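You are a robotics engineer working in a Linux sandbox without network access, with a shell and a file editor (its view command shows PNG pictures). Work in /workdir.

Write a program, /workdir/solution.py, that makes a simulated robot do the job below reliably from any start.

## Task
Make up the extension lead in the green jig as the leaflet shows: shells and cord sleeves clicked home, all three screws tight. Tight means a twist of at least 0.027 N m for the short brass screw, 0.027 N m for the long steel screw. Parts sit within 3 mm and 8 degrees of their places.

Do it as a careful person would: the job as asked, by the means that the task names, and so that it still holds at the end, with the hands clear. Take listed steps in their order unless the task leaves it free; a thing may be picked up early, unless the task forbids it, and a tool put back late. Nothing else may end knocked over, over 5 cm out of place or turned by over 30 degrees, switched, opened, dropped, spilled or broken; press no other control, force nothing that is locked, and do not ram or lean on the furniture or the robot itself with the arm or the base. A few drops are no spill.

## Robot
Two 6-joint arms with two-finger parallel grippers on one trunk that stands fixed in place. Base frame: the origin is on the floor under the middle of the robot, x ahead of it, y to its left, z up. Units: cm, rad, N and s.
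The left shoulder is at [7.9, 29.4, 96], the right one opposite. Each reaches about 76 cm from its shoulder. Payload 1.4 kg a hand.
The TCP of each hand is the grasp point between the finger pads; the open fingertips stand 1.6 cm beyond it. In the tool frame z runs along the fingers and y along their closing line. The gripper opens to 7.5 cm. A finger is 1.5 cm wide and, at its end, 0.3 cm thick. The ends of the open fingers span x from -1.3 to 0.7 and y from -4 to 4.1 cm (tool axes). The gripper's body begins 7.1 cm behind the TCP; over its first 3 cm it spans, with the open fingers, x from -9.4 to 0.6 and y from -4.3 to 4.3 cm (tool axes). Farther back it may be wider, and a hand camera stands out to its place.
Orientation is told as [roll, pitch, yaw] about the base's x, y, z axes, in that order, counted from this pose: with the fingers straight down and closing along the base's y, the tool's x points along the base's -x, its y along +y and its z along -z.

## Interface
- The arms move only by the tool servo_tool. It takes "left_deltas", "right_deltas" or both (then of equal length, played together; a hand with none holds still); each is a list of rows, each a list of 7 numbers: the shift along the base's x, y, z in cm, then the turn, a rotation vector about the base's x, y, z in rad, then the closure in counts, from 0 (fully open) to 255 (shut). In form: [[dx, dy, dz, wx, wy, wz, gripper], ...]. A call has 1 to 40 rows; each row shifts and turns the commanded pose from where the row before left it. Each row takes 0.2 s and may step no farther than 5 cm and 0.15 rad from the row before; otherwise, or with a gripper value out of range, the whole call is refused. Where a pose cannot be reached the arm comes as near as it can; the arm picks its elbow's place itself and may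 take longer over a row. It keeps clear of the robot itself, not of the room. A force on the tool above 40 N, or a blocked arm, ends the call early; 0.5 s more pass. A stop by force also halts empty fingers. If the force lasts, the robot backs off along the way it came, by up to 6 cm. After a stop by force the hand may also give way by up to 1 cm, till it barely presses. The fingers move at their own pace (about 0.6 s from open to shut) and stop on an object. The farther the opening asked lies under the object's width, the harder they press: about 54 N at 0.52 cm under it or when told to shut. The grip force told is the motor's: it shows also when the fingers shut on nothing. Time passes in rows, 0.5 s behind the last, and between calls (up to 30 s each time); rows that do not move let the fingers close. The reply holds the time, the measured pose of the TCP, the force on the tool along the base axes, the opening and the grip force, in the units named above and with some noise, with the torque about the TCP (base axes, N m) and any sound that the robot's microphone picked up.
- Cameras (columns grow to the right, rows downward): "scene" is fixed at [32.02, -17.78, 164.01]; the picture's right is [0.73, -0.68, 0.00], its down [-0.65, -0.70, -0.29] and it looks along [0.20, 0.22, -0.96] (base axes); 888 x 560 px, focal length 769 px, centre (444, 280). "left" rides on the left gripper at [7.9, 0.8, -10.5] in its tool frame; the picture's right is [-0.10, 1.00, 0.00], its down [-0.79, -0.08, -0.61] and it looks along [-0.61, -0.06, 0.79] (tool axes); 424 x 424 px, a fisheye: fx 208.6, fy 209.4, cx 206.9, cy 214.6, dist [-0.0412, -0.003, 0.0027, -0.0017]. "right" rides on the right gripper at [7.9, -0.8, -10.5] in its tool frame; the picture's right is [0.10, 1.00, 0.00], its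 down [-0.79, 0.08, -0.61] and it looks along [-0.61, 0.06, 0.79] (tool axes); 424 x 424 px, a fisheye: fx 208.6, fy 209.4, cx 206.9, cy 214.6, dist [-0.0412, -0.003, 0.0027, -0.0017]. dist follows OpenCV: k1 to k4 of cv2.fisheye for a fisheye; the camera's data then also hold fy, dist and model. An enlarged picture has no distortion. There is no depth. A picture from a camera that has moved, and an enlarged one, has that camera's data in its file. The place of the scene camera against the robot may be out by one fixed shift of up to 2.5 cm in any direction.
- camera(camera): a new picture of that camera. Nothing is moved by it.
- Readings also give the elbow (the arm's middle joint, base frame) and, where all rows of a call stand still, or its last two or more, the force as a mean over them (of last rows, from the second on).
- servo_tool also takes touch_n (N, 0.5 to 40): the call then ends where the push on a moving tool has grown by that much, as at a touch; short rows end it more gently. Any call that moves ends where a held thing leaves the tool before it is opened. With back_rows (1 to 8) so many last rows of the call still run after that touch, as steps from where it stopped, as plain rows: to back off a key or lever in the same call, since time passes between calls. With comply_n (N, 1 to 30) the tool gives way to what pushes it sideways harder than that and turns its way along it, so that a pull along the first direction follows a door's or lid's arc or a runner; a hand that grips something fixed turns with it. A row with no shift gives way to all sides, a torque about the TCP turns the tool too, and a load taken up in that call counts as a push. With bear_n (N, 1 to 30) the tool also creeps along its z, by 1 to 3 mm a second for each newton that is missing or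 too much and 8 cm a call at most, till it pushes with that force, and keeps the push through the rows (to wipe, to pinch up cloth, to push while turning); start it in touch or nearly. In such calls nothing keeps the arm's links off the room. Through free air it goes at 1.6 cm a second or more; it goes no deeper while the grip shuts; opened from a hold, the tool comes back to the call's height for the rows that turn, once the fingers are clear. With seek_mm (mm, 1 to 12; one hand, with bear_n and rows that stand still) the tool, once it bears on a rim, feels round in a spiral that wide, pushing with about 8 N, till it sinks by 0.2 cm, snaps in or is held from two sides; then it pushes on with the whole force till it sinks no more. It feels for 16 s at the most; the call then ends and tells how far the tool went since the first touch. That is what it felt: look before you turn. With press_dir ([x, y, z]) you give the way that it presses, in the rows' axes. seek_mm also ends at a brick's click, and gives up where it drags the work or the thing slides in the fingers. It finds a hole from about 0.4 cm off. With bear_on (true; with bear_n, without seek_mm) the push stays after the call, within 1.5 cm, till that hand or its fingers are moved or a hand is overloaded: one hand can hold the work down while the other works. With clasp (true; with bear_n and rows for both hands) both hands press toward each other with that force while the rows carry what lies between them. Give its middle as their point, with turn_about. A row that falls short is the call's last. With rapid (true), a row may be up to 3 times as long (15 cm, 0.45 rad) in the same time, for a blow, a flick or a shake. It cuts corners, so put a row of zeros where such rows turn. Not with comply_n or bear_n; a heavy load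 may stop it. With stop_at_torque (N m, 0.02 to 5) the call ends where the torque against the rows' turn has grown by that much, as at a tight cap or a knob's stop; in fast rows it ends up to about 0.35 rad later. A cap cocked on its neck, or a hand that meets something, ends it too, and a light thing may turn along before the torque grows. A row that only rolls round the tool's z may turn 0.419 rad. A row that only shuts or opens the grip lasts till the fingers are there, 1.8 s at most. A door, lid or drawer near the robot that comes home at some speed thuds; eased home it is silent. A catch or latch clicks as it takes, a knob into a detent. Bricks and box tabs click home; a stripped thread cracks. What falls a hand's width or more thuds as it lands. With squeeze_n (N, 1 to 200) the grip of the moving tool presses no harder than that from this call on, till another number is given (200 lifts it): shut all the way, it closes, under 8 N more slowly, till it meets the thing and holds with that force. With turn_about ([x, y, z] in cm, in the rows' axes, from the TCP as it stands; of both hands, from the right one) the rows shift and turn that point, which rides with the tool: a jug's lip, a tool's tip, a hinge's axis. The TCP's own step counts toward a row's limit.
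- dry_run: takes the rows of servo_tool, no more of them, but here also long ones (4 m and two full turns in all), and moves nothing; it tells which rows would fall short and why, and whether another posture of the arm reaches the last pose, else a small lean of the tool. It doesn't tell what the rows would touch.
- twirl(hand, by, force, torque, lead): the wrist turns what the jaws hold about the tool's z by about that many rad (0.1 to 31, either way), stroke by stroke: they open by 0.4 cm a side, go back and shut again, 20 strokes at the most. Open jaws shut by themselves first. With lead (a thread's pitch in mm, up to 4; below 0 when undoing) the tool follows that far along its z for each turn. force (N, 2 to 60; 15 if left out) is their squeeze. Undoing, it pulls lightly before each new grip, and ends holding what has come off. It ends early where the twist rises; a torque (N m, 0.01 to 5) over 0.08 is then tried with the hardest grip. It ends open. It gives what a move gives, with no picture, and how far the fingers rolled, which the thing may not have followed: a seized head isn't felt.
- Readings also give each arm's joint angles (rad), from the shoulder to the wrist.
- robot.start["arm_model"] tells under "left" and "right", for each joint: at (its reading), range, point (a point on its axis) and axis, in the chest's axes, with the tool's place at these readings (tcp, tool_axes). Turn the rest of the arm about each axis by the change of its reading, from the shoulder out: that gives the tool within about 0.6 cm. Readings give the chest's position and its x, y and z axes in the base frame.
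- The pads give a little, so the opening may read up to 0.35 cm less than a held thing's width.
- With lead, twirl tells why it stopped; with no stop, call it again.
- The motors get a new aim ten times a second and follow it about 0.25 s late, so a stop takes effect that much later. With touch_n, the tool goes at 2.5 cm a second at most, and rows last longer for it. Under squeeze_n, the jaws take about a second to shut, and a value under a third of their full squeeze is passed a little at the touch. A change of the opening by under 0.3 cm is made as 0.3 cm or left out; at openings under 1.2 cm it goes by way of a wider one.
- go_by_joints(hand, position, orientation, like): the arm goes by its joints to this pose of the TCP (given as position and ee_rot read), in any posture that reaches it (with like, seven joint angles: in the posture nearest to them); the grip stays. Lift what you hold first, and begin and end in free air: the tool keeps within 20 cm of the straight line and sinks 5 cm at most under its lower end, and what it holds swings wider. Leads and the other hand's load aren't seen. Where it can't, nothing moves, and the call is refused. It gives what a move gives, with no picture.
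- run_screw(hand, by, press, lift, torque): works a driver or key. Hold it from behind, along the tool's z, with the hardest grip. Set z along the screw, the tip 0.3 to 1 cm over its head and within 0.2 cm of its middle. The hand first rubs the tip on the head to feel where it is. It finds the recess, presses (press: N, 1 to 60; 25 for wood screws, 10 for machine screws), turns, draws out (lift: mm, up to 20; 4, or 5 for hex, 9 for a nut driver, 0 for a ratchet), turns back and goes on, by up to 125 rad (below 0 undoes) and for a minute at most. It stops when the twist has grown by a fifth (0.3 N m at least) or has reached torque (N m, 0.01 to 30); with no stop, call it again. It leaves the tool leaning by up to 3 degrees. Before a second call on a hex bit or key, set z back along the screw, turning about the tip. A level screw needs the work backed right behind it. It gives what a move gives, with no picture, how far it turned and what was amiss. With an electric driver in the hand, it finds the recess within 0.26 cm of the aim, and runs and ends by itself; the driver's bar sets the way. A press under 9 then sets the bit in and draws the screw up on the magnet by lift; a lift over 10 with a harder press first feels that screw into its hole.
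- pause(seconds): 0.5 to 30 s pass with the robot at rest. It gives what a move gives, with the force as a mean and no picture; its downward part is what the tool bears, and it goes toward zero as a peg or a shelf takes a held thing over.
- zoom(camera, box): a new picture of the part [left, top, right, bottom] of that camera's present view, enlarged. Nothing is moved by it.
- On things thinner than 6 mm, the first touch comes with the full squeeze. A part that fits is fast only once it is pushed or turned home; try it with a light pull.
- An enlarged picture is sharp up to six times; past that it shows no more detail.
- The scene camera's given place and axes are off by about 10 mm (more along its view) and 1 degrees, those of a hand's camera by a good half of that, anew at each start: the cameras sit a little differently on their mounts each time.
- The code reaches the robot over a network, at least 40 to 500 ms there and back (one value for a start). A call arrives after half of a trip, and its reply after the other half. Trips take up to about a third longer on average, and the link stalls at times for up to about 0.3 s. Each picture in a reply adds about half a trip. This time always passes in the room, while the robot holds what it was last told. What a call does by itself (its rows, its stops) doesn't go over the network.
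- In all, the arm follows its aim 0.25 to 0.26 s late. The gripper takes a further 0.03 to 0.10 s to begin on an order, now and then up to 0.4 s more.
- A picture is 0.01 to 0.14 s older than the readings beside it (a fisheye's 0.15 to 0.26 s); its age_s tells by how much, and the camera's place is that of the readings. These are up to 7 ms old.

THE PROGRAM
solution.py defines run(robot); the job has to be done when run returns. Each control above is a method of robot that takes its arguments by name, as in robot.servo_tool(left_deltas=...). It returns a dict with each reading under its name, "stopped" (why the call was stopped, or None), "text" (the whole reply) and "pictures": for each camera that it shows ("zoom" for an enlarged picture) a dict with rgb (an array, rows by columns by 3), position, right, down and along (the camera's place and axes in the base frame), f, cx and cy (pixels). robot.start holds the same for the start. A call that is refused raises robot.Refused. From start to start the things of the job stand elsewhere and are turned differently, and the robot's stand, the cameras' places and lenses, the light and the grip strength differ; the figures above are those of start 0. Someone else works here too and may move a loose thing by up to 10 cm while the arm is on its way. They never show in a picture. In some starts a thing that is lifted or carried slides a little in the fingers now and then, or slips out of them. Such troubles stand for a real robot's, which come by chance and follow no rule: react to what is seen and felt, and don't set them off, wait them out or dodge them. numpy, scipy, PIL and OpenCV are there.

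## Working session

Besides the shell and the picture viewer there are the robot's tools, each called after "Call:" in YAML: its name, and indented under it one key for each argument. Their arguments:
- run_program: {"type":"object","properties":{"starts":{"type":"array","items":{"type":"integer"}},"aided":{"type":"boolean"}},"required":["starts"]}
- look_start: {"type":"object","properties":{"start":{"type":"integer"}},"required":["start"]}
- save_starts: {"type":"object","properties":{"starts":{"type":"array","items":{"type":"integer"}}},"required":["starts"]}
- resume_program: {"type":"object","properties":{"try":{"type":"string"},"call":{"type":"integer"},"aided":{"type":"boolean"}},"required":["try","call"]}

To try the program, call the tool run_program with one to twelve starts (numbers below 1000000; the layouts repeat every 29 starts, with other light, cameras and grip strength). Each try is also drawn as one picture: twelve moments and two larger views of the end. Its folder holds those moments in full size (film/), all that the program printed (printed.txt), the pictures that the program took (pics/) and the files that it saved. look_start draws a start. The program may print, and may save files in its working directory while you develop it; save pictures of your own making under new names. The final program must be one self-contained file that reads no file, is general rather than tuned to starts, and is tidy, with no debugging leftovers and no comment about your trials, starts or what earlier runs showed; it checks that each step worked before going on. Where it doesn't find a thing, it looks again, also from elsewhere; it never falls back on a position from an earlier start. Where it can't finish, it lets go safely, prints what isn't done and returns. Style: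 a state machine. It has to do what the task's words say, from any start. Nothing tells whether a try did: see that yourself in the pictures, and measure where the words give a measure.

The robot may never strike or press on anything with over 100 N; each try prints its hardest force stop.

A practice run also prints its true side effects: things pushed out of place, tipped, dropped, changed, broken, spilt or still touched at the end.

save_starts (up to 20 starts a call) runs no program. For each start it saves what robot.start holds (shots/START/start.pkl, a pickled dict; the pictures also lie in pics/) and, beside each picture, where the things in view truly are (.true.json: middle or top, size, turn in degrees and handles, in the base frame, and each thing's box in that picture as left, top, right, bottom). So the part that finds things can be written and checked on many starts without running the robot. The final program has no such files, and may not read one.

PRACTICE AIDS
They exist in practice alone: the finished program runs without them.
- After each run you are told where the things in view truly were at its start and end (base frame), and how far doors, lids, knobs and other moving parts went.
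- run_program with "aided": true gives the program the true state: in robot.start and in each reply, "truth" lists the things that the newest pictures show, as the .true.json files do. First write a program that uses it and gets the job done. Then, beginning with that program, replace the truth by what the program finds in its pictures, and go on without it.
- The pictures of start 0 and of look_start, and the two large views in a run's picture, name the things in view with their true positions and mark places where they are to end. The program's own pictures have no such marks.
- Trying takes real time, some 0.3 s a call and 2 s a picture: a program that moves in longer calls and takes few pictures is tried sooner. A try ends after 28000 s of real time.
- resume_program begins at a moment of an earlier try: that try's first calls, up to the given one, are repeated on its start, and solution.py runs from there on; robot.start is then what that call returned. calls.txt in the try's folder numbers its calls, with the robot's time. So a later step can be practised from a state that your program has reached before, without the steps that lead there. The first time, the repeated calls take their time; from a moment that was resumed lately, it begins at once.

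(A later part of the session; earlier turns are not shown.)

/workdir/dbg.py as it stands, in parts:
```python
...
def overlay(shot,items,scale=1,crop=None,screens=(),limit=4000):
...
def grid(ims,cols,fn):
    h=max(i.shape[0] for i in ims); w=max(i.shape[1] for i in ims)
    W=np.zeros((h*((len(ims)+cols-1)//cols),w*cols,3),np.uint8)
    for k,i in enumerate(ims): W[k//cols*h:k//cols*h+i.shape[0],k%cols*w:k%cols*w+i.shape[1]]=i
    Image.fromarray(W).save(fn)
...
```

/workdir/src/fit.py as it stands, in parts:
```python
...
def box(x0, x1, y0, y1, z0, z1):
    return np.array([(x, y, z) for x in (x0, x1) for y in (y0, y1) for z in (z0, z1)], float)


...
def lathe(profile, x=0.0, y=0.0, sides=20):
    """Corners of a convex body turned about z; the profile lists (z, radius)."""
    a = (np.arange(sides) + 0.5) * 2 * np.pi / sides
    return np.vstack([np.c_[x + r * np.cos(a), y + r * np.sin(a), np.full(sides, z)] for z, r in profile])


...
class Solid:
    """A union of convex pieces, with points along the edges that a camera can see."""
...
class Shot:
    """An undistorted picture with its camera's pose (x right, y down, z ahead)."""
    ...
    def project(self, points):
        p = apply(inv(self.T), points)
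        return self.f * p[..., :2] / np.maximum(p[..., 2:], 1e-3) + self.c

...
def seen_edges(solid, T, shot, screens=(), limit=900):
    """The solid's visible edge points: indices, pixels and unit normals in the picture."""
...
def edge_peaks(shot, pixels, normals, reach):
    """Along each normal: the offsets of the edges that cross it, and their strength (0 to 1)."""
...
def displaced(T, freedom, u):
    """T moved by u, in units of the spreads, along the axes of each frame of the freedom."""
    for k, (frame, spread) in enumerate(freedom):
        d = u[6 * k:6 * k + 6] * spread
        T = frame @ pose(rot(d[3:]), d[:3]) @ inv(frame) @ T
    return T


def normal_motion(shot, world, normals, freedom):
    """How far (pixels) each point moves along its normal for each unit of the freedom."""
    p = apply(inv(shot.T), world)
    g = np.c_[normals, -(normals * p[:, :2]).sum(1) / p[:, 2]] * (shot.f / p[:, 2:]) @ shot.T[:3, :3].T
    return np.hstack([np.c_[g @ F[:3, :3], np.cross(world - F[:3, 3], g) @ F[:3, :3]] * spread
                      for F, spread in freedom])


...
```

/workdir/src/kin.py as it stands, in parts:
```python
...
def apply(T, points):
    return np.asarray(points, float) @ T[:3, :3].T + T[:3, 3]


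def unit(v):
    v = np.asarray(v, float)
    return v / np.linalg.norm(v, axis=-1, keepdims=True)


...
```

```bash
cd /workdir; cat src/kin.py; cat src/fit.py; cat dbg.py; cat reg1.py
```

```text
import numpy as np
from scipy.spatial.transform import Rotation

# ---------------------------------------------------------------- rigid motions


def rot(v):
    """Rotation matrix of a rotation vector."""
    x, y, z = float(v[0]), float(v[1]), float(v[2])
    a = (x * x + y * y + z * z) ** 0.5
    if a < 1e-12:
        return np.eye(3)
    K = np.array([[0, -z, y], [z, 0, -x], [-y, x, 0]]) / a
    return np.eye(3) + np.sin(a) * K + (1 - np.cos(a)) * K @ K


def rotvec(R):
    return Rotation.from_matrix(R).as_rotvec()


def rx(a):
    return rot((a, 0, 0))


def ry(a):
    return rot((0, a, 0))


def rz(a):
    return rot((0, 0, a))


def pose(R=None, p=(0, 0, 0)):
    T = np.eye(4)
    if R is not None:
        T[:3, :3] = R
    T[:3, 3] = p
    return T


def shift(x, y, z):
    return pose(None, (x, y, z))


def inv(T):
    return pose(T[:3, :3].T, -T[:3, :3].T @ T[:3, 3])


def apply(T, points):
    return np.asarray(points, float) @ T[:3, :3].T + T[:3, 3]


def unit(v):
    v = np.asarray(v, float)
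    return v / np.linalg.norm(v, axis=-1, keepdims=True)


def wrap(a, period=2 * np.pi):
    return (a + period / 2) % period - period / 2


# ---------------------------------------------------------------- arm geometry

DOWN = np.diag([-1.0, 1.0, -1.0])
SIDES = {"left": 1.0, "right": -1.0}
UPPER, FORE, FORE_BEND = 26.4, np.hypot(24.5, 6.0), np.arctan2(6.0, 24.5)
WRIST, HAND, TCP_OFFSET = 7.4, 16.635, 4.4
Q_LOW = np.array([-2.5, -1.5, 0.27, -1.536, -1.536, -2.059])
Q_HIGH = np.array([2.5, 2.05, 3.05, 1.536, 1.536, 2.059])


def chain(side, q):
    """TCP pose, and the points and axes of the six joints."""
    base = np.array([6.0, 30.0 * SIDES[side], 96.0])
    R1 = rz(q[0])
    p2 = base + R1[:, 0] * 2.0
    p3 = p2 + R1 @ ry(q[1])[:, 2] * UPPER
    p4 = p3 + R1 @ ry(q[1] + q[2] - FORE_BEND)[:, 2] * FORE
    R4 = R1 @ ry(q[1] + q[2] + q[3] - np.pi)
    p5 = p4 - R4[:, 2] * WRIST
    R5 = R4 @ rx(q[4])
    R6 = R5 @ rz(q[5])
    tcp = p5 - R6[:, 2] * HAND - R6[:, 0] * TCP_OFFSET
    points = np.array([base, p2, p3, p4, p5, p5])
    axes = np.array([[0, 0, 1.0], R1[:, 1], R1[:, 1], R1[:, 1], R4[:, 0], R5[:, 2]])
    return pose(R6 @ DOWN, tcp), points, axes


def forward(side, q):
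    return chain(side, q)[0]


def jacobian(side, q, at=None):
    """Motion (cm, rad) of the point `at`, riding on the tool, for each joint."""
    T, points, axes = chain(side, q)
    at = T[:3, 3] if at is None else at
    return np.vstack([np.cross(axes, at - points).T, axes.T])


def inverse(side, T):
    """Joint angles for a TCP pose (elbow up), or None if it lies out of reach."""
    R6 = T[:3, :3] @ DOWN
    w = T[:3, 3] + R6[:, 2] * HAND + R6[:, 0] * TCP_OFFSET - (6.0, 30.0 * SIDES[side], 96.0)
    q1 = np.arctan2(w[1], w[0])
    M = rz(-q1) @ R6
    q5 = -np.arcsin(np.clip(M[1, 2], -1, 1))
    pitch = np.arctan2(M[0, 2], M[2, 2])
    q6 = np.arctan2(M[1, 0], M[1, 1])
    r = np.hypot(w[0], w[1]) - 2.0 + WRIST * np.sin(pitch)
    h = w[2] + WRIST * np.cos(pitch)
    c = (r * r + h * h - UPPER ** 2 - FORE ** 2) / (2 * UPPER * FORE)
    if abs(c) > 1:
        return None
    bend = np.arccos(c)
    q2 = np.arctan2(r, h) - np.arctan2(FORE * np.sin(bend), UPPER + FORE * c)
    q3 = bend + FORE_BEND
    return np.array([q1, q2, q3, wrap(pitch + np.pi - q2 - q3), q5, q6])


def slack(q):
    """Distance (rad) of a posture from the nearest joint limit."""
    return -9.0 if q is None else float(min((q - Q_LOW).min(), (Q_HIGH - q).min()))


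def read_joints(side, reply):
    a, s = reply[side + "_joint angles"], -SIDES[side]
    return np.array([s * a[0], a[1], a[3], a[4], -s * (a[5] - np.pi / 2), -s * a[6]])


def read_pose(side, reply):
    roll, pitch, yaw = reply[side + "_ee_rot"]
    return pose(rz(yaw) @ ry(pitch) @ rx(roll) @ DOWN, reply[side + "_position"])
import cv2
import numpy as np
from scipy.spatial import ConvexHull
from kin import *

# ---------------------------------------------------------------- solids


def box(x0, x1, y0, y1, z0, z1):
    return np.array([(x, y, z) for x in (x0, x1) for y in (y0, y1) for z in (z0, z1)], float)


def prism(outline, z0, z1):
    return np.array([(x, y, z) for x, y in outline for z in (z0, z1)], float)


def lathe(profile, x=0.0, y=0.0, sides=20):
    """Corners of a convex body turned about z; the profile lists (z, radius)."""
    a = (np.arange(sides) + 0.5) * 2 * np.pi / sides
    return np.vstack([np.c_[x + r * np.cos(a), y + r * np.sin(a), np.full(sides, z)] for z, r in profile])


def ring(x, y, z, r, sides=20):
    """A closed line on an upward face: the rim of a hole."""
    points = lathe([(z, r)], x, y, sides)
    return np.vstack([points, points[:1]])


def along_line(a, b, step):
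    n = max(1, int(round(np.linalg.norm(b - a) / step)))
    return a + ((np.arange(n) + 0.5) / n)[:, None] * (b - a)


class Solid:
    """A union of convex pieces, with points along the edges that a camera can see."""

    def __init__(self, pieces, step=0.1, lines=(), plain=()):
        planes, self.first, samples = [], [], []
        for index, corners in enumerate(list(pieces) + list(plain)):
            hull = ConvexHull(corners)
            faces = np.unique(np.round(hull.equations, 5) + 0.0, axis=0)
            self.first.append(sum(map(len, planes)))
            planes.append(faces)
            if index < len(pieces):
                samples += self._edges(hull, step)
        self.planes = np.vstack(planes)
        self.corners = np.vstack(list(pieces) + list(plain))
        rows = np.vstack(samples) if samples else np.zeros((0, 13))
        p, n1, n2 = rows[:, :3], rows[:, 6:9], rows[:, 9:12]
        if len(rows):
            across = unit(n1 - n2) * 0.012
            inward = unit(n1 + n2) * 0.003
            joined = (self.distance(p + across - inward) < 0) | (self.distance(p - across - inward) < 0)
            rows = rows[~joined]
        up = np.array([0, 0, 1.0])
        for line in lines:
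            for a, b in zip(line[:-1], line[1:]):
                points = along_line(a, b, step)
                rest = np.r_[unit(b - a), up, up, np.linalg.norm(b - a) / len(points) / step]
                rows = np.vstack([rows, np.c_[points, np.tile(rest, (len(points), 1))]])
        self.points, self.tangents, self.n1, self.n2 = (rows[:, k:k + 3] for k in (0, 3, 6, 9))
        self.weights = np.minimum(rows[:, 12], 1.0)
        cosine = (self.n1 * self.n2).sum(1)
        self.sharp = (cosine < 0.7) | (cosine > 0.99999)

    @staticmethod
    def _edges(hull, step):
        rows, normals = [], hull.equations[:, :3]
        for i, (face, near) in enumerate(zip(hull.simplices, hull.neighbors)):
            for k, j in enumerate(near):
                if j > i and normals[i] @ normals[j] < 0.9995:
                    a, b = hull.points[np.delete(face, k)]
                    points = along_line(a, b, step)
                    rest = np.r_[unit(b - a), normals[i], normals[j], np.linalg.norm(b - a) / len(points) / step]
                    rows.append(np.c_[points, np.tile(rest, (len(points), 1))])
        return rows

    def distance(self, points):
        """A lower bound of each point's distance from the solid; below 0 inside it."""
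        d = points @ self.planes[:, :3].T + self.planes[:, 3]
        return np.maximum.reduceat(d, self.first, axis=1).min(1)

    def hides(self, eye, points, grow=-0.012):
        """Which of the points lie behind the solid, seen from the eye."""
        start = self.planes[:, :3] @ eye + self.planes[:, 3] - grow
        rate = ((points - eye) @ self.planes[:, :3].T).astype(np.float32)
        rate[rate == 0] = 1e-9
        t = -start.astype(np.float32) / rate
        enter = np.maximum.reduceat(np.where(rate < 0, t, 0), self.first, axis=1)
        leave = np.minimum.reduceat(np.where(rate > 0, t, 1), self.first, axis=1)
        return (enter < leave).any(1)

    def visible(self, eye):
        """Indices of the edge points that show from the eye, and which of them are outline."""
        ray = eye - self.points
        f1, f2 = (ray * self.n1).sum(1) > 0, (ray * self.n2).sum(1) > 0
        index = np.flatnonzero((f1 != f2) | (self.sharp & f1 & f2))
        return index[~self.hides(eye, self.points[index])]


# ---------------------------------------------------------------- pictures


class Shot:
    """An undistorted picture with its camera's pose (x right, y down, z ahead)."""

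    def __init__(self, picture, T=None):
        self.rgb = picture["rgb"]
        self.f, self.c = picture["f"], np.array([picture["cx"], picture["cy"]]) - 0.5
        self.T = camera_pose(picture) if T is None else T
        self.size = np.array(self.rgb.shape[1::-1])
        self.image = cv2.GaussianBlur(self.rgb.astype(np.float32), (0, 0), 0.7)

    def project(self, points):
        p = apply(inv(self.T), points)
        return self.f * p[..., :2] / np.maximum(p[..., 2:], 1e-3) + self.c

    def rays(self, pixels):
        d = (np.asarray(pixels, float) - self.c) / self.f
        return np.concatenate([d, np.ones(d.shape[:-1] + (1,))], -1) @ self.T[:3, :3].T

    def on_level(self, pixels, z):
        d = self.rays(pixels)
        return self.T[:3, 3] + d * (z - self.T[2, 3]) / d[..., 2:]

    def inside(self, pixels, margin=0):
        return ((pixels >= margin) & (pixels <= self.size - 1 - margin)).all(-1)

    def sample(self, pixels, image=None):
        m = np.asarray(pixels, np.float32)
        image = self.image if image is None else image
        return cv2.remap(image, m[..., 0], m[..., 1], cv2.INTER_LINEAR, borderMode=cv2.BORDER_REPLICATE)


def camera_pose(picture):
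    u, _, v = np.linalg.svd(np.array([picture[k] for k in ("right", "down", "along")], float).T)
    return pose(u @ v, picture["position"])


# ---------------------------------------------------------------- fitting a solid to pictures

EDGE_CONTRAST = 5.0


def seen_edges(solid, T, shot, screens=(), limit=900):
    """The solid's visible edge points: indices, pixels and unit normals in the picture."""
    eye = shot.T[:3, 3]
    index = solid.visible(apply(inv(T), eye))
    world = apply(T, solid.points[index])
    keep = shot.inside(shot.project(world), 3)
    index, world = index[keep], world[keep]
    if len(index) > limit:
        keep = np.linspace(0, len(index) - 1, limit).astype(int)
        index, world = index[keep], world[keep]
    for other, place, grow in screens:
        if len(index):
            back = inv(place)
            keep = ~other.hides(apply(back, eye), apply(back, world), grow)
            index, world = index[keep], world[keep]
    pixels = shot.project(world)
    t = shot.project(world + 0.01 * solid.tangents[index] @ T[:3, :3].T) - pixels
    t /= np.linalg.norm(t, axis=1, keepdims=True) + 1e-12
    return index, pixels, np.c_[-t[:, 1], t[:, 0]]


def edge_peaks(shot, pixels, normals, reach):
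    """Along each normal: the offsets of the edges that cross it, and their strength (0 to 1)."""
    s = np.arange(-reach - 2, reach + 3, dtype=float)
    line = pixels[:, None] + s[None, :, None] * normals[:, None]
    side = np.c_[normals[:, 1], -normals[:, 0]][:, None]
    a, b, c = (shot.sample(line + k * side) for k in (-1.5, 0, 1.5))
    mean = (a + b + c) / 3
    g = np.linalg.norm(mean[:, 2:] - mean[:, :-2], axis=2) / 2
    along = np.linalg.norm(c - a, axis=2)[:, 2:-2] / 3
    left, mid, right = g[:, :-2], g[:, 1:-1], g[:, 2:]
    peak = (mid > left) & (mid >= right) & shot.inside(line[:, 2:-2], 1)
    offsets = s[2:-2] + np.where(peak, 0.5 * (left - right) / np.minimum(left - 2 * mid + right, -1e-6), 0)
    return offsets, peak * mid ** 2 / (mid ** 2 + EDGE_CONTRAST ** 2 + 4 * along ** 2)


def displaced(T, freedom, u):
    """T moved by u, in units of the spreads, along the axes of each frame of the freedom."""
    for k, (frame, spread) in enumerate(freedom):
        d = u[6 * k:6 * k + 6] * spread
        T = frame @ pose(rot(d[3:]), d[:3]) @ inv(frame) @ T
    return T


def normal_motion(shot, world, normals, freedom):
    """How far (pixels) each point moves along its normal for each unit of the freedom."""
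    p = apply(inv(shot.T), world)
    g = np.c_[normals, -(normals * p[:, :2]).sum(1) / p[:, 2]] * (shot.f / p[:, 2:]) @ shot.T[:3, :3].T
    return np.hstack([np.c_[g @ F[:3, :3], np.cross(world - F[:3, 3], g) @ F[:3, :3]] * spread
                      for F, spread in freedom])


def fit_edges(solid, T0, shots, freedom, screens=(), widths=(5, 3, 1.8, 1.0), trust=60.0, u=None):
    """Move the solid from T0 till its edges lie on those of the pictures.

    Returns its pose and the share of its visible edges that were found.
    """
    freedom = [(F, np.asarray(spread, float)) for F, spread in freedom]
    u = np.zeros(6 * len(freedom)) if u is None else u.copy()
    found = 0.0
    for width in widths:
        T = displaced(T0, freedom, u)
        data = []
        for shot in shots:
            index, pixels, normals = seen_edges(solid, T, shot, screens)
            if len(index):
                data.append((shot, index, pixels, normals) + edge_peaks(shot, pixels, normals, int(2.5 * width + 2)))
        total = sum(solid.weights[d[1]].sum() for d in data)
        if total < 4:
            return T, 0.0
        for _ in range(6):
            T = displaced(T0, freedom, u)
            H, b, found = np.eye(len(u)), -u, 0.0
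            for shot, index, pixels, normals, offsets, strength in data:
                world = apply(T, solid.points[index])
                miss = offsets - ((shot.project(world) - pixels) * normals).sum(1)[:, None]
                pull = strength * np.exp(-0.5 * (miss / width) ** 2)
                w = solid.weights[index] / (pull.sum(1) + 0.25)
                scale = trust / total / max(0.5 * width, 0.5) ** 2
                J = normal_motion(shot, world, normals, freedom)
                H += scale * J.T @ (J * (w * pull.sum(1))[:, None])
                b = b + scale * J.T @ (w * (pull * miss).sum(1))
                found += (solid.weights[index] * pull.max(1)).sum() / total
            u = u + 1.3 * np.linalg.solve(H, b)
    return displaced(T0, freedom, u), found
import sys; sys.path.insert(0,'/workdir/src')
from fit import *
import pickle
from PIL import Image
np.set_printoptions(precision=3,suppress=True,linewidth=170)
def overlay(shot,items,scale=1,crop=None,screens=(),limit=4000):
    im=np.ascontiguousarray(shot.rgb); o=np.zeros(2)
    if crop is not None:
        x0,y0,x1,y1=[int(v) for v in crop]; o=np.array([x0,y0.__index__()],float)
        im=cv2.warpAffine(im,np.array([[1,0,-x0],[0,1,-y0]],float),(x1-x0,y1-y0))
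    im=cv2.resize(im,None,fx=scale,fy=scale,interpolation=cv2.INTER_CUBIC)
    for k,(s,T) in enumerate(items):
        _,px,_=seen_edges(s,T,shot,screens,limit)
        for p in (px-o+.5)*scale-.5:
            x,y=int(round(p[0])),int(round(p[1]))
            if 0<=x<im.shape[1] and 0<=y<im.shape[0]: im[y,x]=[(255,0,0),(0,60,255),(0,255,0),(255,0,255),(0,255,255)][k%5]
    return im
def grid(ims,cols,fn):
    h=max(i.shape[0] for i in ims); w=max(i.shape[1] for i in ims)
    W=np.zeros((h*((len(ims)+cols-1)//cols),w*cols,3),np.uint8)
    for k,i in enumerate(ims): W[k//cols*h:k//cols*h+i.shape[0],k%cols*w:k%cols*w+i.shape[1]]=i
    Image.fromarray(W).save(fn)
def ortho(shots,T,x0,x1,y0,y1,ppc,ticks=1.0,gain=1.0):
    """plane z=0 of frame T; x right, y up"""
    xs=x0+(np.arange(int((x1-x0)*ppc))+.5)/ppc; ys=y1-(np.arange(int((y1-y0)*ppc))+.5)/ppc
    P=np.stack(np.broadcast_arrays(xs[None],ys[:,None],0.),-1)
    out=np.zeros(P.shape,np.float32); best=np.full(P.shape[:2],-1e9)
    for s in shots:
        px=s.project(apply(T,P)); m=np.minimum(px,s.size-1-px).min(-1)
        if m.max()<0: continue
        v=cv2.remap(s.rgb,px[...,0].astype(np.float32),px[...,1].astype(np.float32),cv2.INTER_CUBIC)
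        k=(m>best)&(m>=0); out[k]=v[k]; best[k]=m[k]
    im=np.clip(out*gain,0,255).astype(np.uint8)
    if ticks:
        for x in np.arange(np.ceil(x0/ticks)*ticks,x1,ticks):
            u=int((x-x0)*ppc); im[::4,u]=(255,0,0); cv2.putText(im,'%g'%round(x,2),(u+2,12),0,.4,(255,0,0),1,cv2.LINE_AA)
        for y in np.arange(np.ceil(y0/ticks)*ticks,y1,ticks):
            v=min(int((y1-y)*ppc),im.shape[0]-1); im[v,::4]=(255,0,0); cv2.putText(im,'%g'%round(y,2),(2,v-2),0,.4,(255,0,0),1,cv2.LINE_AA)
    return im
from dbg import *
# frame B: jig's start centre, x along base -y, y along base +x, z=0 at board top
S=Solid([box(-7.5,7.5,-6.2,6.2,0,1.2),box(-32,38,-10.7,10.7,-1,0),box(-25.3,-15.7,5.35,9.05,.6,1.5)],0.25)
out={}
for st in (1,13,4,18,8):
    d=pickle.load(open(f'runs/009_start{st}/data.pkl','rb'))
    B=pose(rz(-np.pi/2),(d['jig'][0],d['jig'][1],73))
    full=Shot(d['full']); tiles=[Shot(t) for _,t in d['tiles']]
    fr=[(full.T,[1,1,1.5,.02,.02,.02])]
    best=None
    for du in np.arange(-2,2.1,.5):
      for dv in np.arange(-2,2.1,.5):
        T,sc=fit_edges(S,B,[full],fr,widths=(4,2,1),u=np.array([0,0,0,du,dv,0.]))
        if best is None or sc>best[1]: best=(T,sc)
    T,sc2=fit_edges(S,best[0],tiles,fr,widths=(10,6,3,2,1.5),trust=300)
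    C=inv(T)@full.T
    print(st,best[1],sc2,(B@C)[:3,3]-full.T[:3,3],np.degrees(rotvec((B@C)[:3,:3]@full.T[:3,:3].T)))
    out[st]=C
pickle.dump(out,open('cams1.pkl','wb'))
```

View /workdir/start0/pics/000_scene.png

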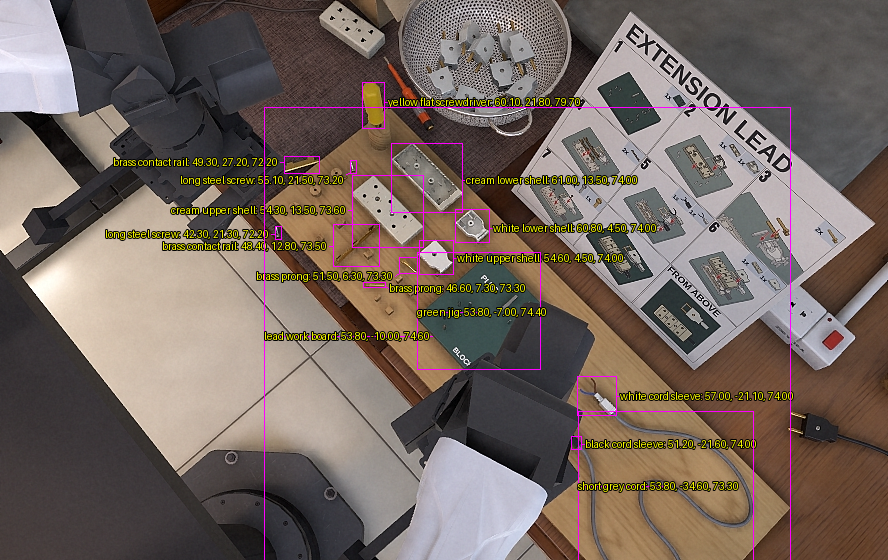

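```bash
cd /workdir; cat solution.py; ls pics start0 start0/pics shots/0 shots/0/pics; cat last.sh mont.py; python3 -c "
import json;d=json.load(open('shots/3/pics/000_scene.true.json'));print(json.dumps(d)[:3500])"
```

```text
import sys; sys.path.insert(0,'/workdir/src')
from kin import *
import pickle
def run(robot):
    cmd={s:read_pose(s,robot.start) for s in SIDES}
    rows={}
    for s in SIDES:
        q0=inverse(s,cmd[s]); q1=inverse(s,pose(DOWN,(17,30*SIDES[s],100))); rr=[]
        for i in range(20):
            T=forward(s,q0+(q1-q0)*(i+1)/20)
            rr.append(list(T[:3,3]-cmd[s][:3,3])+list(rotvec(T[:3,:3]@cmd[s][:3,:3].T))+[0]); cmd[s]=T
        rows[s+'_deltas']=rr
    r=robot.servo_tool(**rows)
    r=robot.camera(camera='scene'); p=r['pictures']['scene']
    w=[t for t in r['truth'] if t['name']=='white lower shell'][0]['centre']
    J=np.array([w[0]-7,w[1]-11.5,74.])
    out={'jig':J,'full':p,'tiles':[]}
    def proj(x):
        d=x-p['position']; z=d@p['along']
        return p['f']*(d@p['right'])/z+p['cx'],p['f']*(d@p['down'])/z+p['cy']
    for dx,dy in [(-4,-4),(4,-4),(-4,4),(4,4),(6,11.5),(0,11.5),(7,20.5),(0,20.5),(-7,12),(-7,21),(-6,29),(5,29),(0,-14),(6,28.8),(-8,-36),(8,-36),(0,37),(-9,37)]:
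        u,v=proj(J+[dx,dy,7 if dy==28.8 else 0])
        if not(0<u<888 and 0<v<560): continue
        u=int(np.clip(u,74,813)); v=int(np.clip(v,47,512))
        z=robot.zoom(camera='scene',box=[u-74,v-46,u+74,v+47])
        out['tiles'].append(((dx,dy),z['pictures']['zoom']))
    out['truth']=r['truth']
    pickle.dump(out,open('data.pkl','wb'))
pics:
a.png
b.png
c.png
m0.png
m1.png

shots/0:
pics
start.pkl

shots/0/pics:
000_left.json
000_left.png
000_left.true.json
000_right.json
000_right.png
000_right.true.json
000_scene.json
000_scene.png
000_scene.true.json

start0:
pics

start0/pics:
000_left.json
000_left.png
000_right.json
000_right.png
000_scene.json
000_scene.png
ls -d /workdir/runs/* | tail -1
import sys
from PIL import Image
def mont(files,out,cols=2,scale=1.0):
    ims=[Image.open(f).convert('RGB') for f in files]
    w=int(max(i.width for i in ims)*scale);h=int(max(i.height for i in ims)*scale)
    rows=(len(ims)+cols-1)//cols
    W=Image.new('RGB',(w*cols,h*rows))
    for i,im in enumerate(ims):
        if scale!=1: im=im.resize((int(im.width*scale),int(im.height*scale)),Image.LANCZOS)
        W.paste(im,((i%cols)*w,(i//cols)*h))
    W.save(out)
if __name__=='__main__':
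    mont(sys.argv[4:],sys.argv[1],int(sys.argv[2]),float(sys.argv[3]))
{"time_s": 0.0, "things": [{"name": "brass prong", "centre": [37.3, -1.7, 73.3], "size": [2.7, 0.5, 0.7], "yaw": 66.0, "tilt": 9, "foot_top_z": [72.7, 73.8], "box": [364, 358, 369, 371]}, {"name": "brass contact rail", "centre": [34.1, 21.4, 72.5], "size": [7.4, 0.5, 1.1], "yaw": 55.0, "tilt": 0, "foot_top_z": [72.0, 73.1], "box": [266, 296, 284, 323]}, {"name": "brass prong", "centre": [32.1, 1.3, 72.2], "size": [2.7, 0.5, 0.7], "yaw": 105.0, "tilt": 90, "foot_top_z": [71.9, 72.5], "box": [310, 367, 324, 379]}, {"name": "brass contact rail", "centre": [45.5, 12.0, 73.5], "size": [7.4, 0.5, 1.1], "yaw": -78.0, "tilt": 0, "foot_top_z": [73.0, 74.1], "box": [360, 298, 394, 315]}, {"name": "white lower shell", "centre": [50.8, -5.5, 74.0], "size": [3.7, 2.8, 0.7], "yaw": -90.0, "tilt": 0, "foot_top_z": [73.6, 74.3], "box": [463, 335, 496, 356]}, {"name": "cream lower shell", "centre": [51.0, 3.5, 74.0], "size": [9.6, 3.7, 0.9], "yaw": -90.0, "tilt": 0, "foot_top_z": [73.6, 74.5], "box": [415, 301, 476, 338]}, {"name": "white upper shell", "centre": [44.6, -5.5, 74.0], "size": [3.7, 2.8, 0.7], "yaw": -90.0, "tilt": 0, "foot_top_z": [73.6, 74.3], "box": [419, 346, 452, 368]}, {"name": "cream upper shell", "centre": [44.3, 3.5, 73.6], "size": [9.6, 3.7, 1.2], "yaw": -90.0, "tilt": 0, "foot_top_z": [73.0, 74.2], "box": [370, 313, 430, 355]}, {"name": "white cord sleeve", "centre": [47.0, -31.1, 74.0], "size": [5.0, 2.2, 0.9], "yaw": -90.0, "tilt": 0, "foot_top_z": [73.6, 74.5], "box": [573, 444, 621, 479]}, {"name": "black cord sleeve", "centre": [41.2, -31.6, 74.0], "size": [4.0, 2.1, 0.9], "yaw": -90.0, "tilt": 0, "foot_top_z": [73.6, 74.5], "box": [530, 470, 571, 500]}, {"name": "long steel screw", "centre":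 [40.4, 1.7, 73.2], "size": [0.6, 0.6, 1.8], "yaw": -164.0, "tilt": 84, "foot_top_z": [72.8, 73.6], "box": [376, 343, 385, 350]}, {"name": "green jig", "centre": [43.8, -17.0, 74.4], "size": [15.0, 12.4, 2.8], "yaw": -90.0, "tilt": 0, "foot_top_z": [73.0, 75.8], "box": [401, 358, 577, 461]}, {"name": "lead work board", "centre": [43.8, -20.0, 74.6], "size": [70.0, 21.4, 5.2], "yaw": -90.0, "tilt": 0, "foot_top_z": [72.0, 77.2], "box": [285, 274, 825, 560]}, {"name": "yellow flat screwdriver", "centre": [50.1, 11.8, 79.7], "size": [2.1, 2.1, 13.4], "yaw": -90.0, "tilt": 2, "foot_top_z": [73.0, 86.4], "box": [399, 219, 415, 278]}, {"name": "short grey cord", "centre": [43.8, -44.6, 73.3], "corners": [[51.3, -51.6, 73.2], [47.0, -33.6, 74.0], [41.2, -33.6, 74.0], [36.4, -51.7, 73.2]], "top_z": 74.0, "box": [565, 472, 808, 560]}, {"name": "extension lead leaflet", "centre": [67.5, -20.8, 84.4], "size": [32.0, 18.3, 24.8], "yaw": -90.0, "tilt": 0, "foot_top_z": [72.0, 96.8], "box": [527, 140, 870, 471]}]}
```

```bash
cd /workdir; cat > v1.py <<'E'
from dbg import *
d=pickle.load(open('runs/009_start1/data.pkl','rb'))
print([t[0] for t in d['tiles']])
d13=pickle.load(open('runs/009_start13/data.pkl','rb'))
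d18=pickle.load(open('runs/009_start18/data.pkl','rb'))
d4=pickle.load(open('runs/009_start4/data.pkl','rb'))
def t(d,k): return dict(d['tiles'])[k]['rgb']
grid([t(d13,(7,20.5)),t(d18,(7,20.5)),t(d13,(6,11.5)),t(d4,(6,11.5))],2,'pics/a.png')
grid([t(d13,(0,-14)),t(d4,(0,-14)),t(d13,(0,20.5)),t(d18,(0,20.5))],2,'pics/b.png')
E
python3 v1.py
```

```text
[(-4, -4), (4, -4), (-4, 4), (4, 4), (6, 11.5), (0, 11.5), (7, 20.5), (0, 20.5), (-7, 12), (-7, 21), (-6, 29), (5, 29), (0, -14), (6, 28.8), (-8, -36), (8, -36), (0, 37), (-9, 37)]
```

View /workdir/pics/a.png

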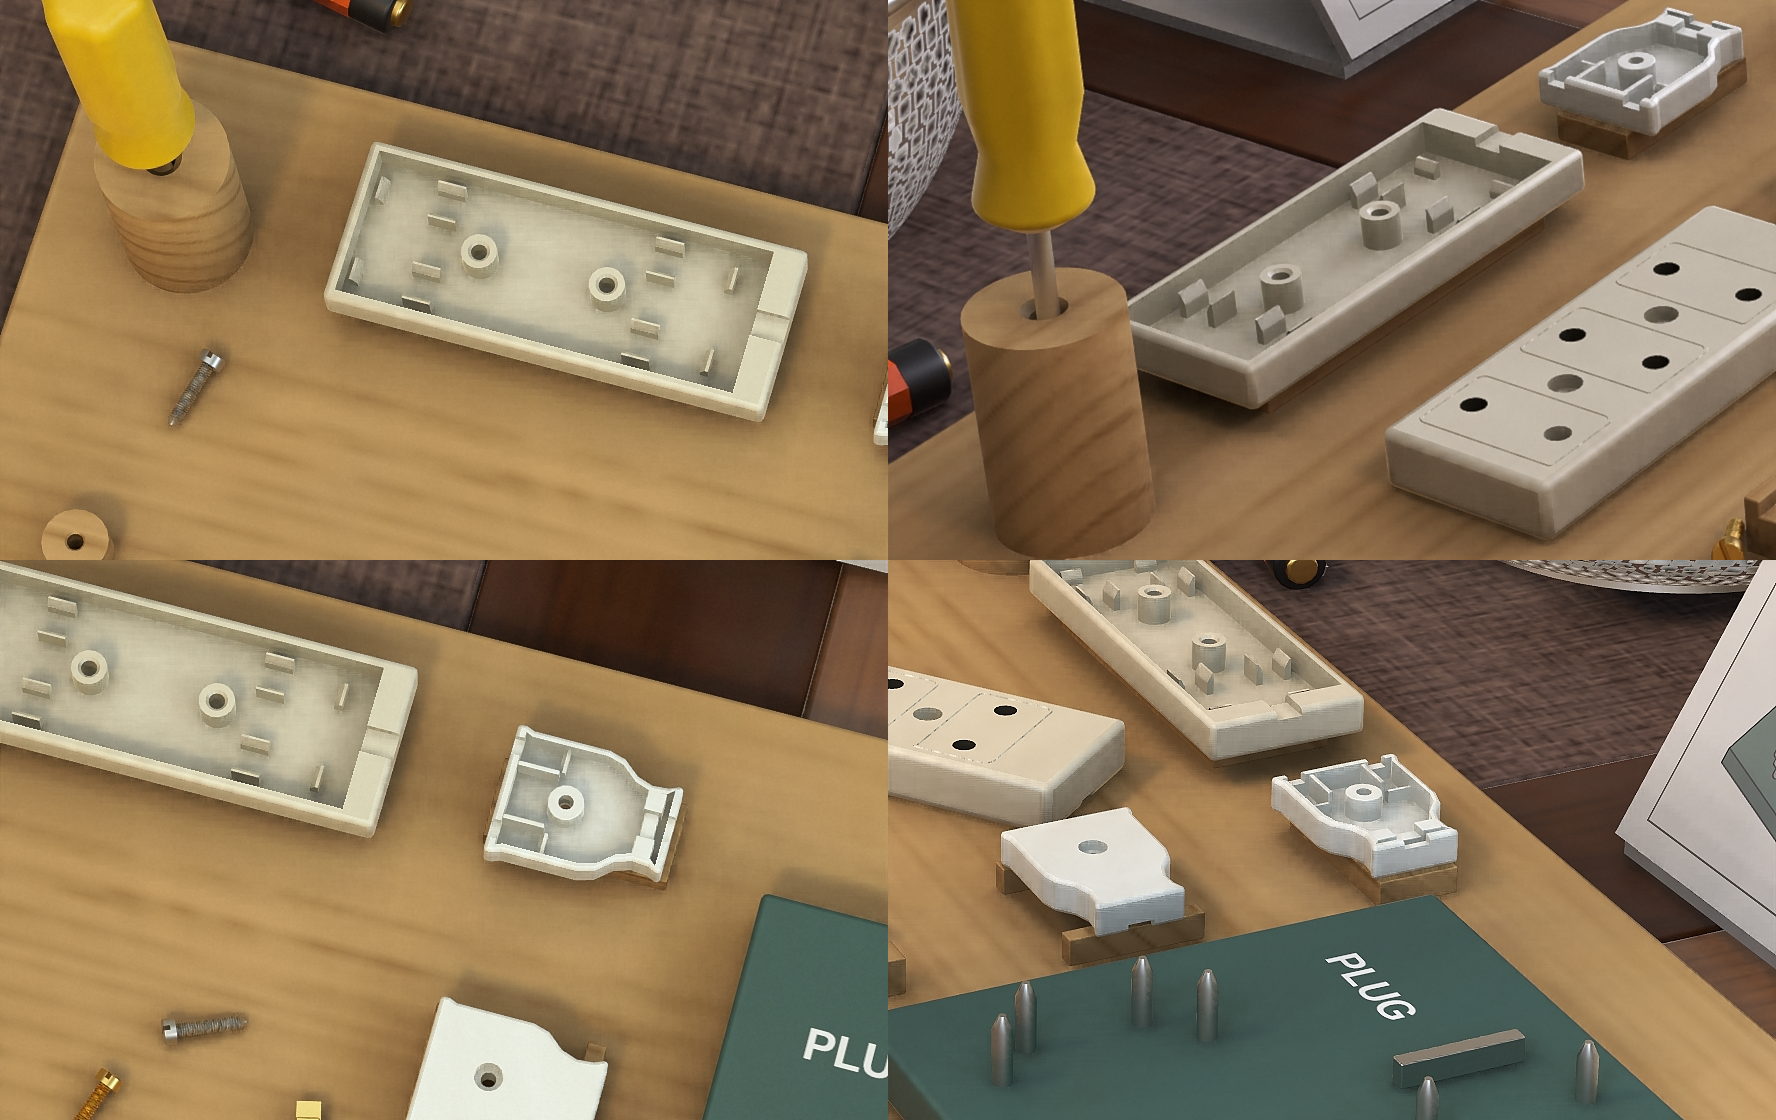

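View /workdir/pics/b.png

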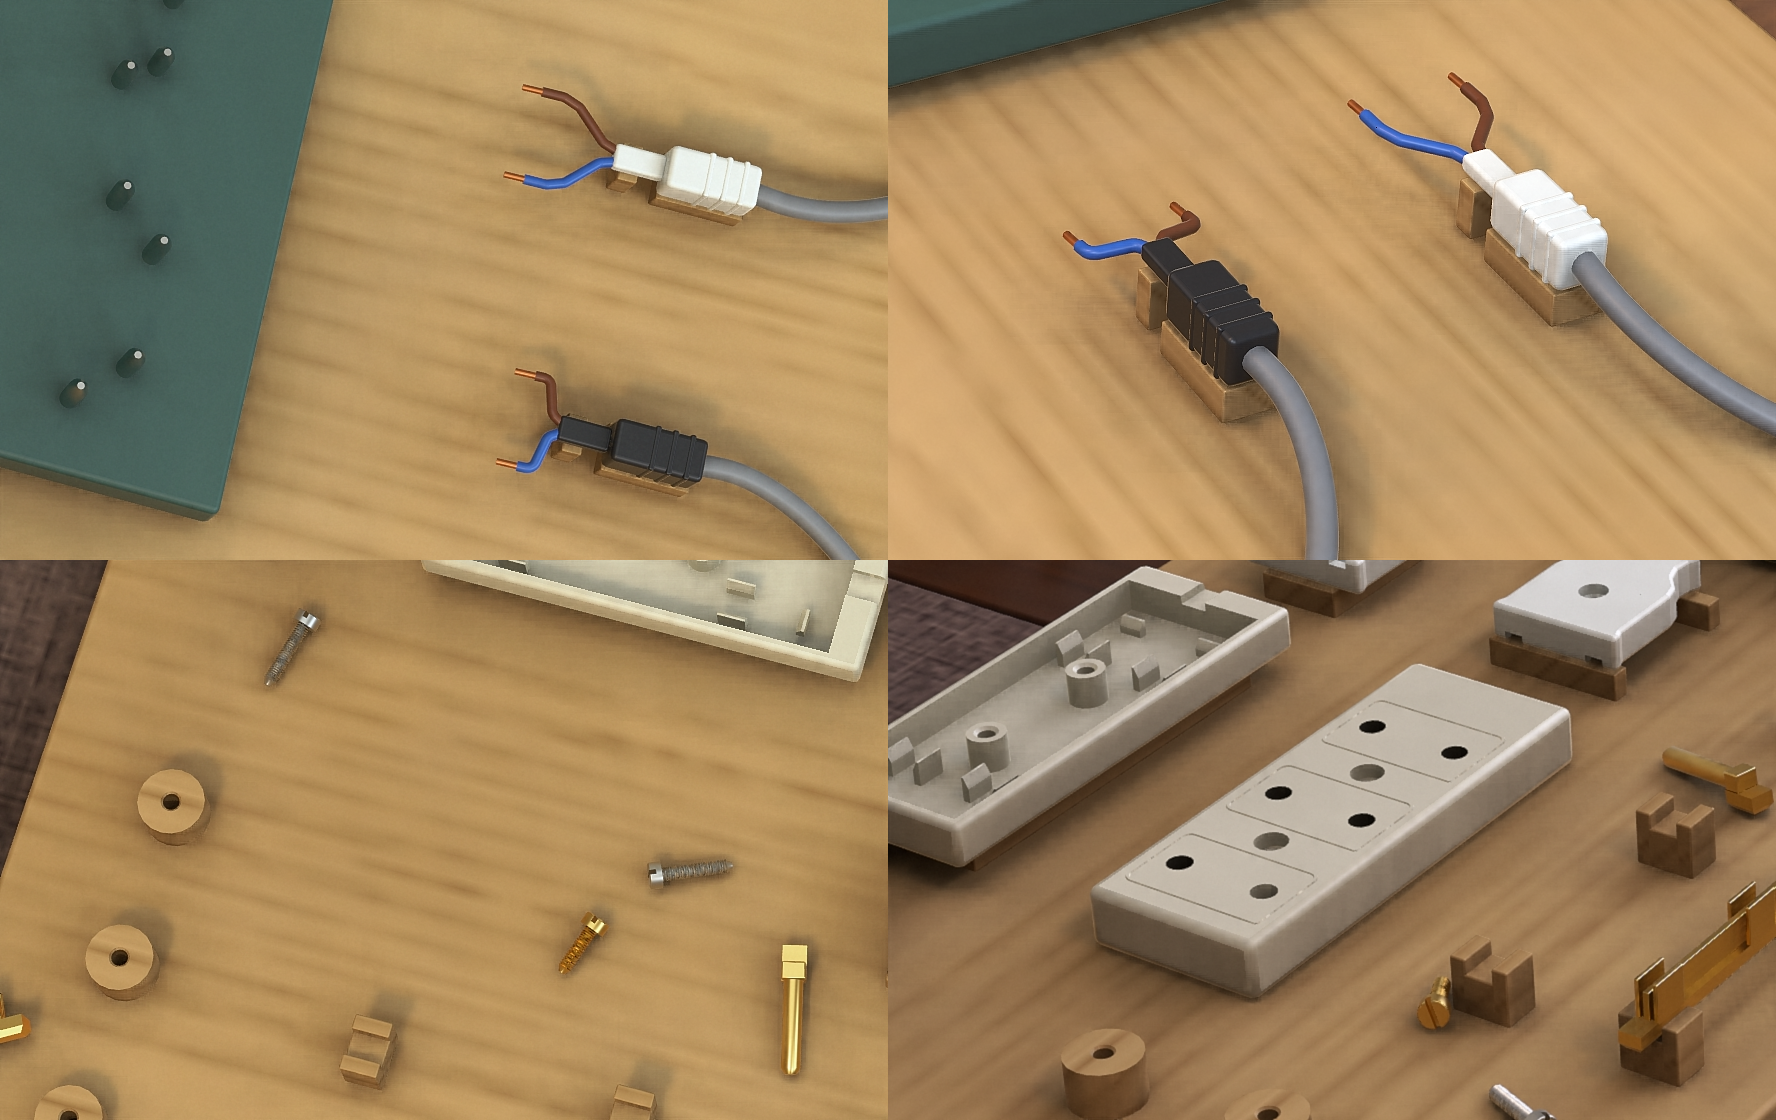

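```bash
cd /workdir; cat > pfit.py <<'E'
"""joint fit of model parameters, cameras and object poses (development only)"""
from dbg import *
class PSolid:
    """model(p)->(pieces,lines,plain); keeps the linear map from corners to samples"""
    def __init__(s,model,p,step=0.1):
        s.model=model; s.step=step; s.rebuild(p)
    def corners(s,p):
        a,l,_=s.model(p); return np.vstack(list(a)+list(l))
    def rebuild(s,p):
        a,l,pl=s.model(p); s.solid=S=Solid(a,s.step,l,pl); C=s.corners(p)
        segs=[];o=0
        for c in a:
            h=ConvexHull(c); n=h.equations[:,:3]
            for i,(f,nb) in enumerate(zip(h.simplices,h.neighbors)):
                for k,j in enumerate(nb):
                    if j>i and n[i]@n[j]<0.9995: segs.append(np.delete(f,k)+o)
            o+=len(c)
        for c in l:
            segs+=[np.array([o+i,o+i+1]) for i in range(len(c)-1)]; o+=len(c)
        segs=np.array(segs); A=C[segs[:,0]]; D=C[segs[:,1]]-A
        best=np.full(len(S.points),1e9); s.i=np.zeros((len(S.points),2),int); s.t=np.zeros(len(S.points))
        for k in range(len(segs)):
            t=np.clip((S.points-A[k])@D[k]/(D[k]@D[k]),0,1); d=np.linalg.norm(S.points-A[k]-t[:,None]*D[k],axis=1)+1e-3*(1-abs(S.tangents@unit(D[k])))
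            m=d<best; best[m]=d[m]; s.i[m]=segs[k]; s.t[m]=t[m]
        s.dp={}
        for k in p:
            q=dict(p); q[k]+=1e-3; dC=(s.corners(q)-C)/1e-3
            if abs(dC).max()>0: s.dp[k]=dC[s.i[:,0]]*(1-s.t[:,None])+dC[s.i[:,1]]*s.t[:,None]
def joint(models,p,free,cams,objs,views,widths=(4,3,2,1.5,1.5),camsig=(1,1,1,.02,.02,.02),psig=.05,verbose=True,screens=None):
    """models: name->PSolid; cams: key->T (updated); objs: key->[model name,T,spread6]; views: list (camkey,[Shot],[objkeys])"""
    p0=dict(p)
    for width in widths:
        for m in models.values(): m.rebuild(p)
        ix={};n=0
        for k in free: ix[k]=n;n+=1
        for k in cams: ix['c',k]=n;n+=6
        for k in objs: ix['o',k]=n;n+=6
        rows=[];sc={}
        for ck,shots,oks in views:
            for sh in shots:
                sh.T=cams[ck]
                for ok in oks:
                    mn,T,sp=objs[ok]; M=models[mn]; S=M.solid
                    c=sh.project(apply(T,S.corners))
                    if (c.max(0)<0).any() or (c.min(0)>sh.size).any(): continue
                    scr=[(models[objs[o][0]].solid,objs[o][1],-.012) for o in oks if o!=ok] if screens is None else screens(ck,ok)
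                    idx,px,nr=seen_edges(S,T,sh,scr,3000)
                    if len(idx)<3: continue
                    off,st=edge_peaks(sh,px,nr,int(2.5*width+2)); W=apply(T,S.points[idx])
                    J=np.zeros((len(idx),n))
                    J[:,ix['c',ck]:ix['c',ck]+6]=-normal_motion(sh,W,nr,[(sh.T,np.array(camsig))])
                    Jo=normal_motion(sh,W,nr,[(T,np.ones(6))]); J[:,ix['o',ok]:ix['o',ok]+6]=Jo*sp
                    for k in free:
                        if k in M.dp: J[:,ix[k]]=(Jo[:,:3]*M.dp[k][idx]).sum(1)*psig
                    rows.append((J,off,st,S.weights[idx],ok))
        u=np.zeros(n); u0=np.zeros(n)
        for k in free: u0[ix[k]]=(p[k]-p0[k])/psig
        for it in range(12):
            H=np.eye(n); b=-(u+u0); sc={}
            for J,off,st,w0,ok in rows:
                miss=off-(J@u)[:,None]; pull=st*np.exp(-.5*(miss/width)**2); w=w0/(pull.sum(1)+.25)*.3/width**2
                H+=J.T@(J*(w*pull.sum(1))[:,None]); b=b+J.T@(w*(pull*miss).sum(1))
                a=sc.setdefault(ok,[0,0]); a[0]+=(w0*pull.max(1)).sum(); a[1]+=w0.sum()
            u=u+np.linalg.solve(H,b)
        for k in free: p[k]+=u[ix[k]]*psig
        for k in cams: cams[k]=displaced(cams[k],[(cams[k],np.array(camsig))],u[ix['c',k]:ix['c',k]+6])
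        for k in objs: objs[k][1]=displaced(objs[k][1],[(objs[k][1],np.array(objs[k][2]))],u[ix['o',k]:ix['o',k]+6])
    for m in models.values(): m.rebuild(p)
    for ck,shots,_ in views:
        for sh in shots: sh.T=cams[ck]
    if verbose:
        sd=np.sqrt(np.diag(np.linalg.inv(H)))
        print(' '.join('%s=%.3f(%.0f)'%(k,p[k],sd[ix[k]]*psig*1000) for k in free)); print({k:round(v[0]/v[1],2) for k,v in sc.items()})
def load_tiles(st):
    d=pickle.load(open(f'runs/009_start{st}/data.pkl','rb')); return d,[Shot(t) for _,t in d['tiles']]
E
cat > reg2.py <<'E'
from pfit import *
def pin(p,x,y): return lathe([(p['jt']-.05,p['pr']),(p['ph'],p['pr']),(p['pt'],p['pr2'])],x,y,24)
def jig(p):
    P=[];a,b,r=p['jx'],p['jy'],.06
    P.append(box(-a,a,-b,b,0,p['jt']))
    for sx in(1,-1):
        for sy in (1,-1):
            P+= [pin(p,sx*p['b1x'],p['by']+sy*p['b1y']),pin(p,sx*p['b2x'],p['by']+sy*p['b2y'])]
    for sy in (1,-1):
        for k in '123': P.append(pin(p,p['p%sx'%k],p['py']+sy*p['p%sy'%k]))
    P.append(box(p['r0'],p['r1'],p['py']-p['ry'],p['py']+p['ry'],p['jt']-.05,p['rz']))
    return P,[],[]
def board(p): return [box(-32,38,-p['bw'],p['bw'],-1,0)],[],[]
p=dict(jx=7.5,jy=6.2,jt=1.2,pr=.2,pr2=.08,ph=2.4,pt=2.8,b1x=4.1,b1y=2.05,b2x=5.02,b2y=1.2,by=-2.5,py=3.29,p1x=.65,p1y=1.66,p2x=3.68,p2y=1.21,p3x=4.33,p3y=.75,r0=-1.27,r1=-.97,ry=1.3,rz=1.65,bw=10.7)
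if __name__=='__main__':
    cams=pickle.load(open('cams1.pkl','rb'))
    M={'jig':PSolid(jig,p),'board':PSolid(board,p,.3)}
    ims=[]
    for st in (13,4,18,8):
        d,t=load_tiles(st)
        for s in t: s.T=cams[st]
        ims.append(overlay(t[3],[(M['jig'].solid,np.eye(4))]))
    grid(ims,2,'pics/a.png')
E
python3 reg2.py
```

```text
(no output)
```

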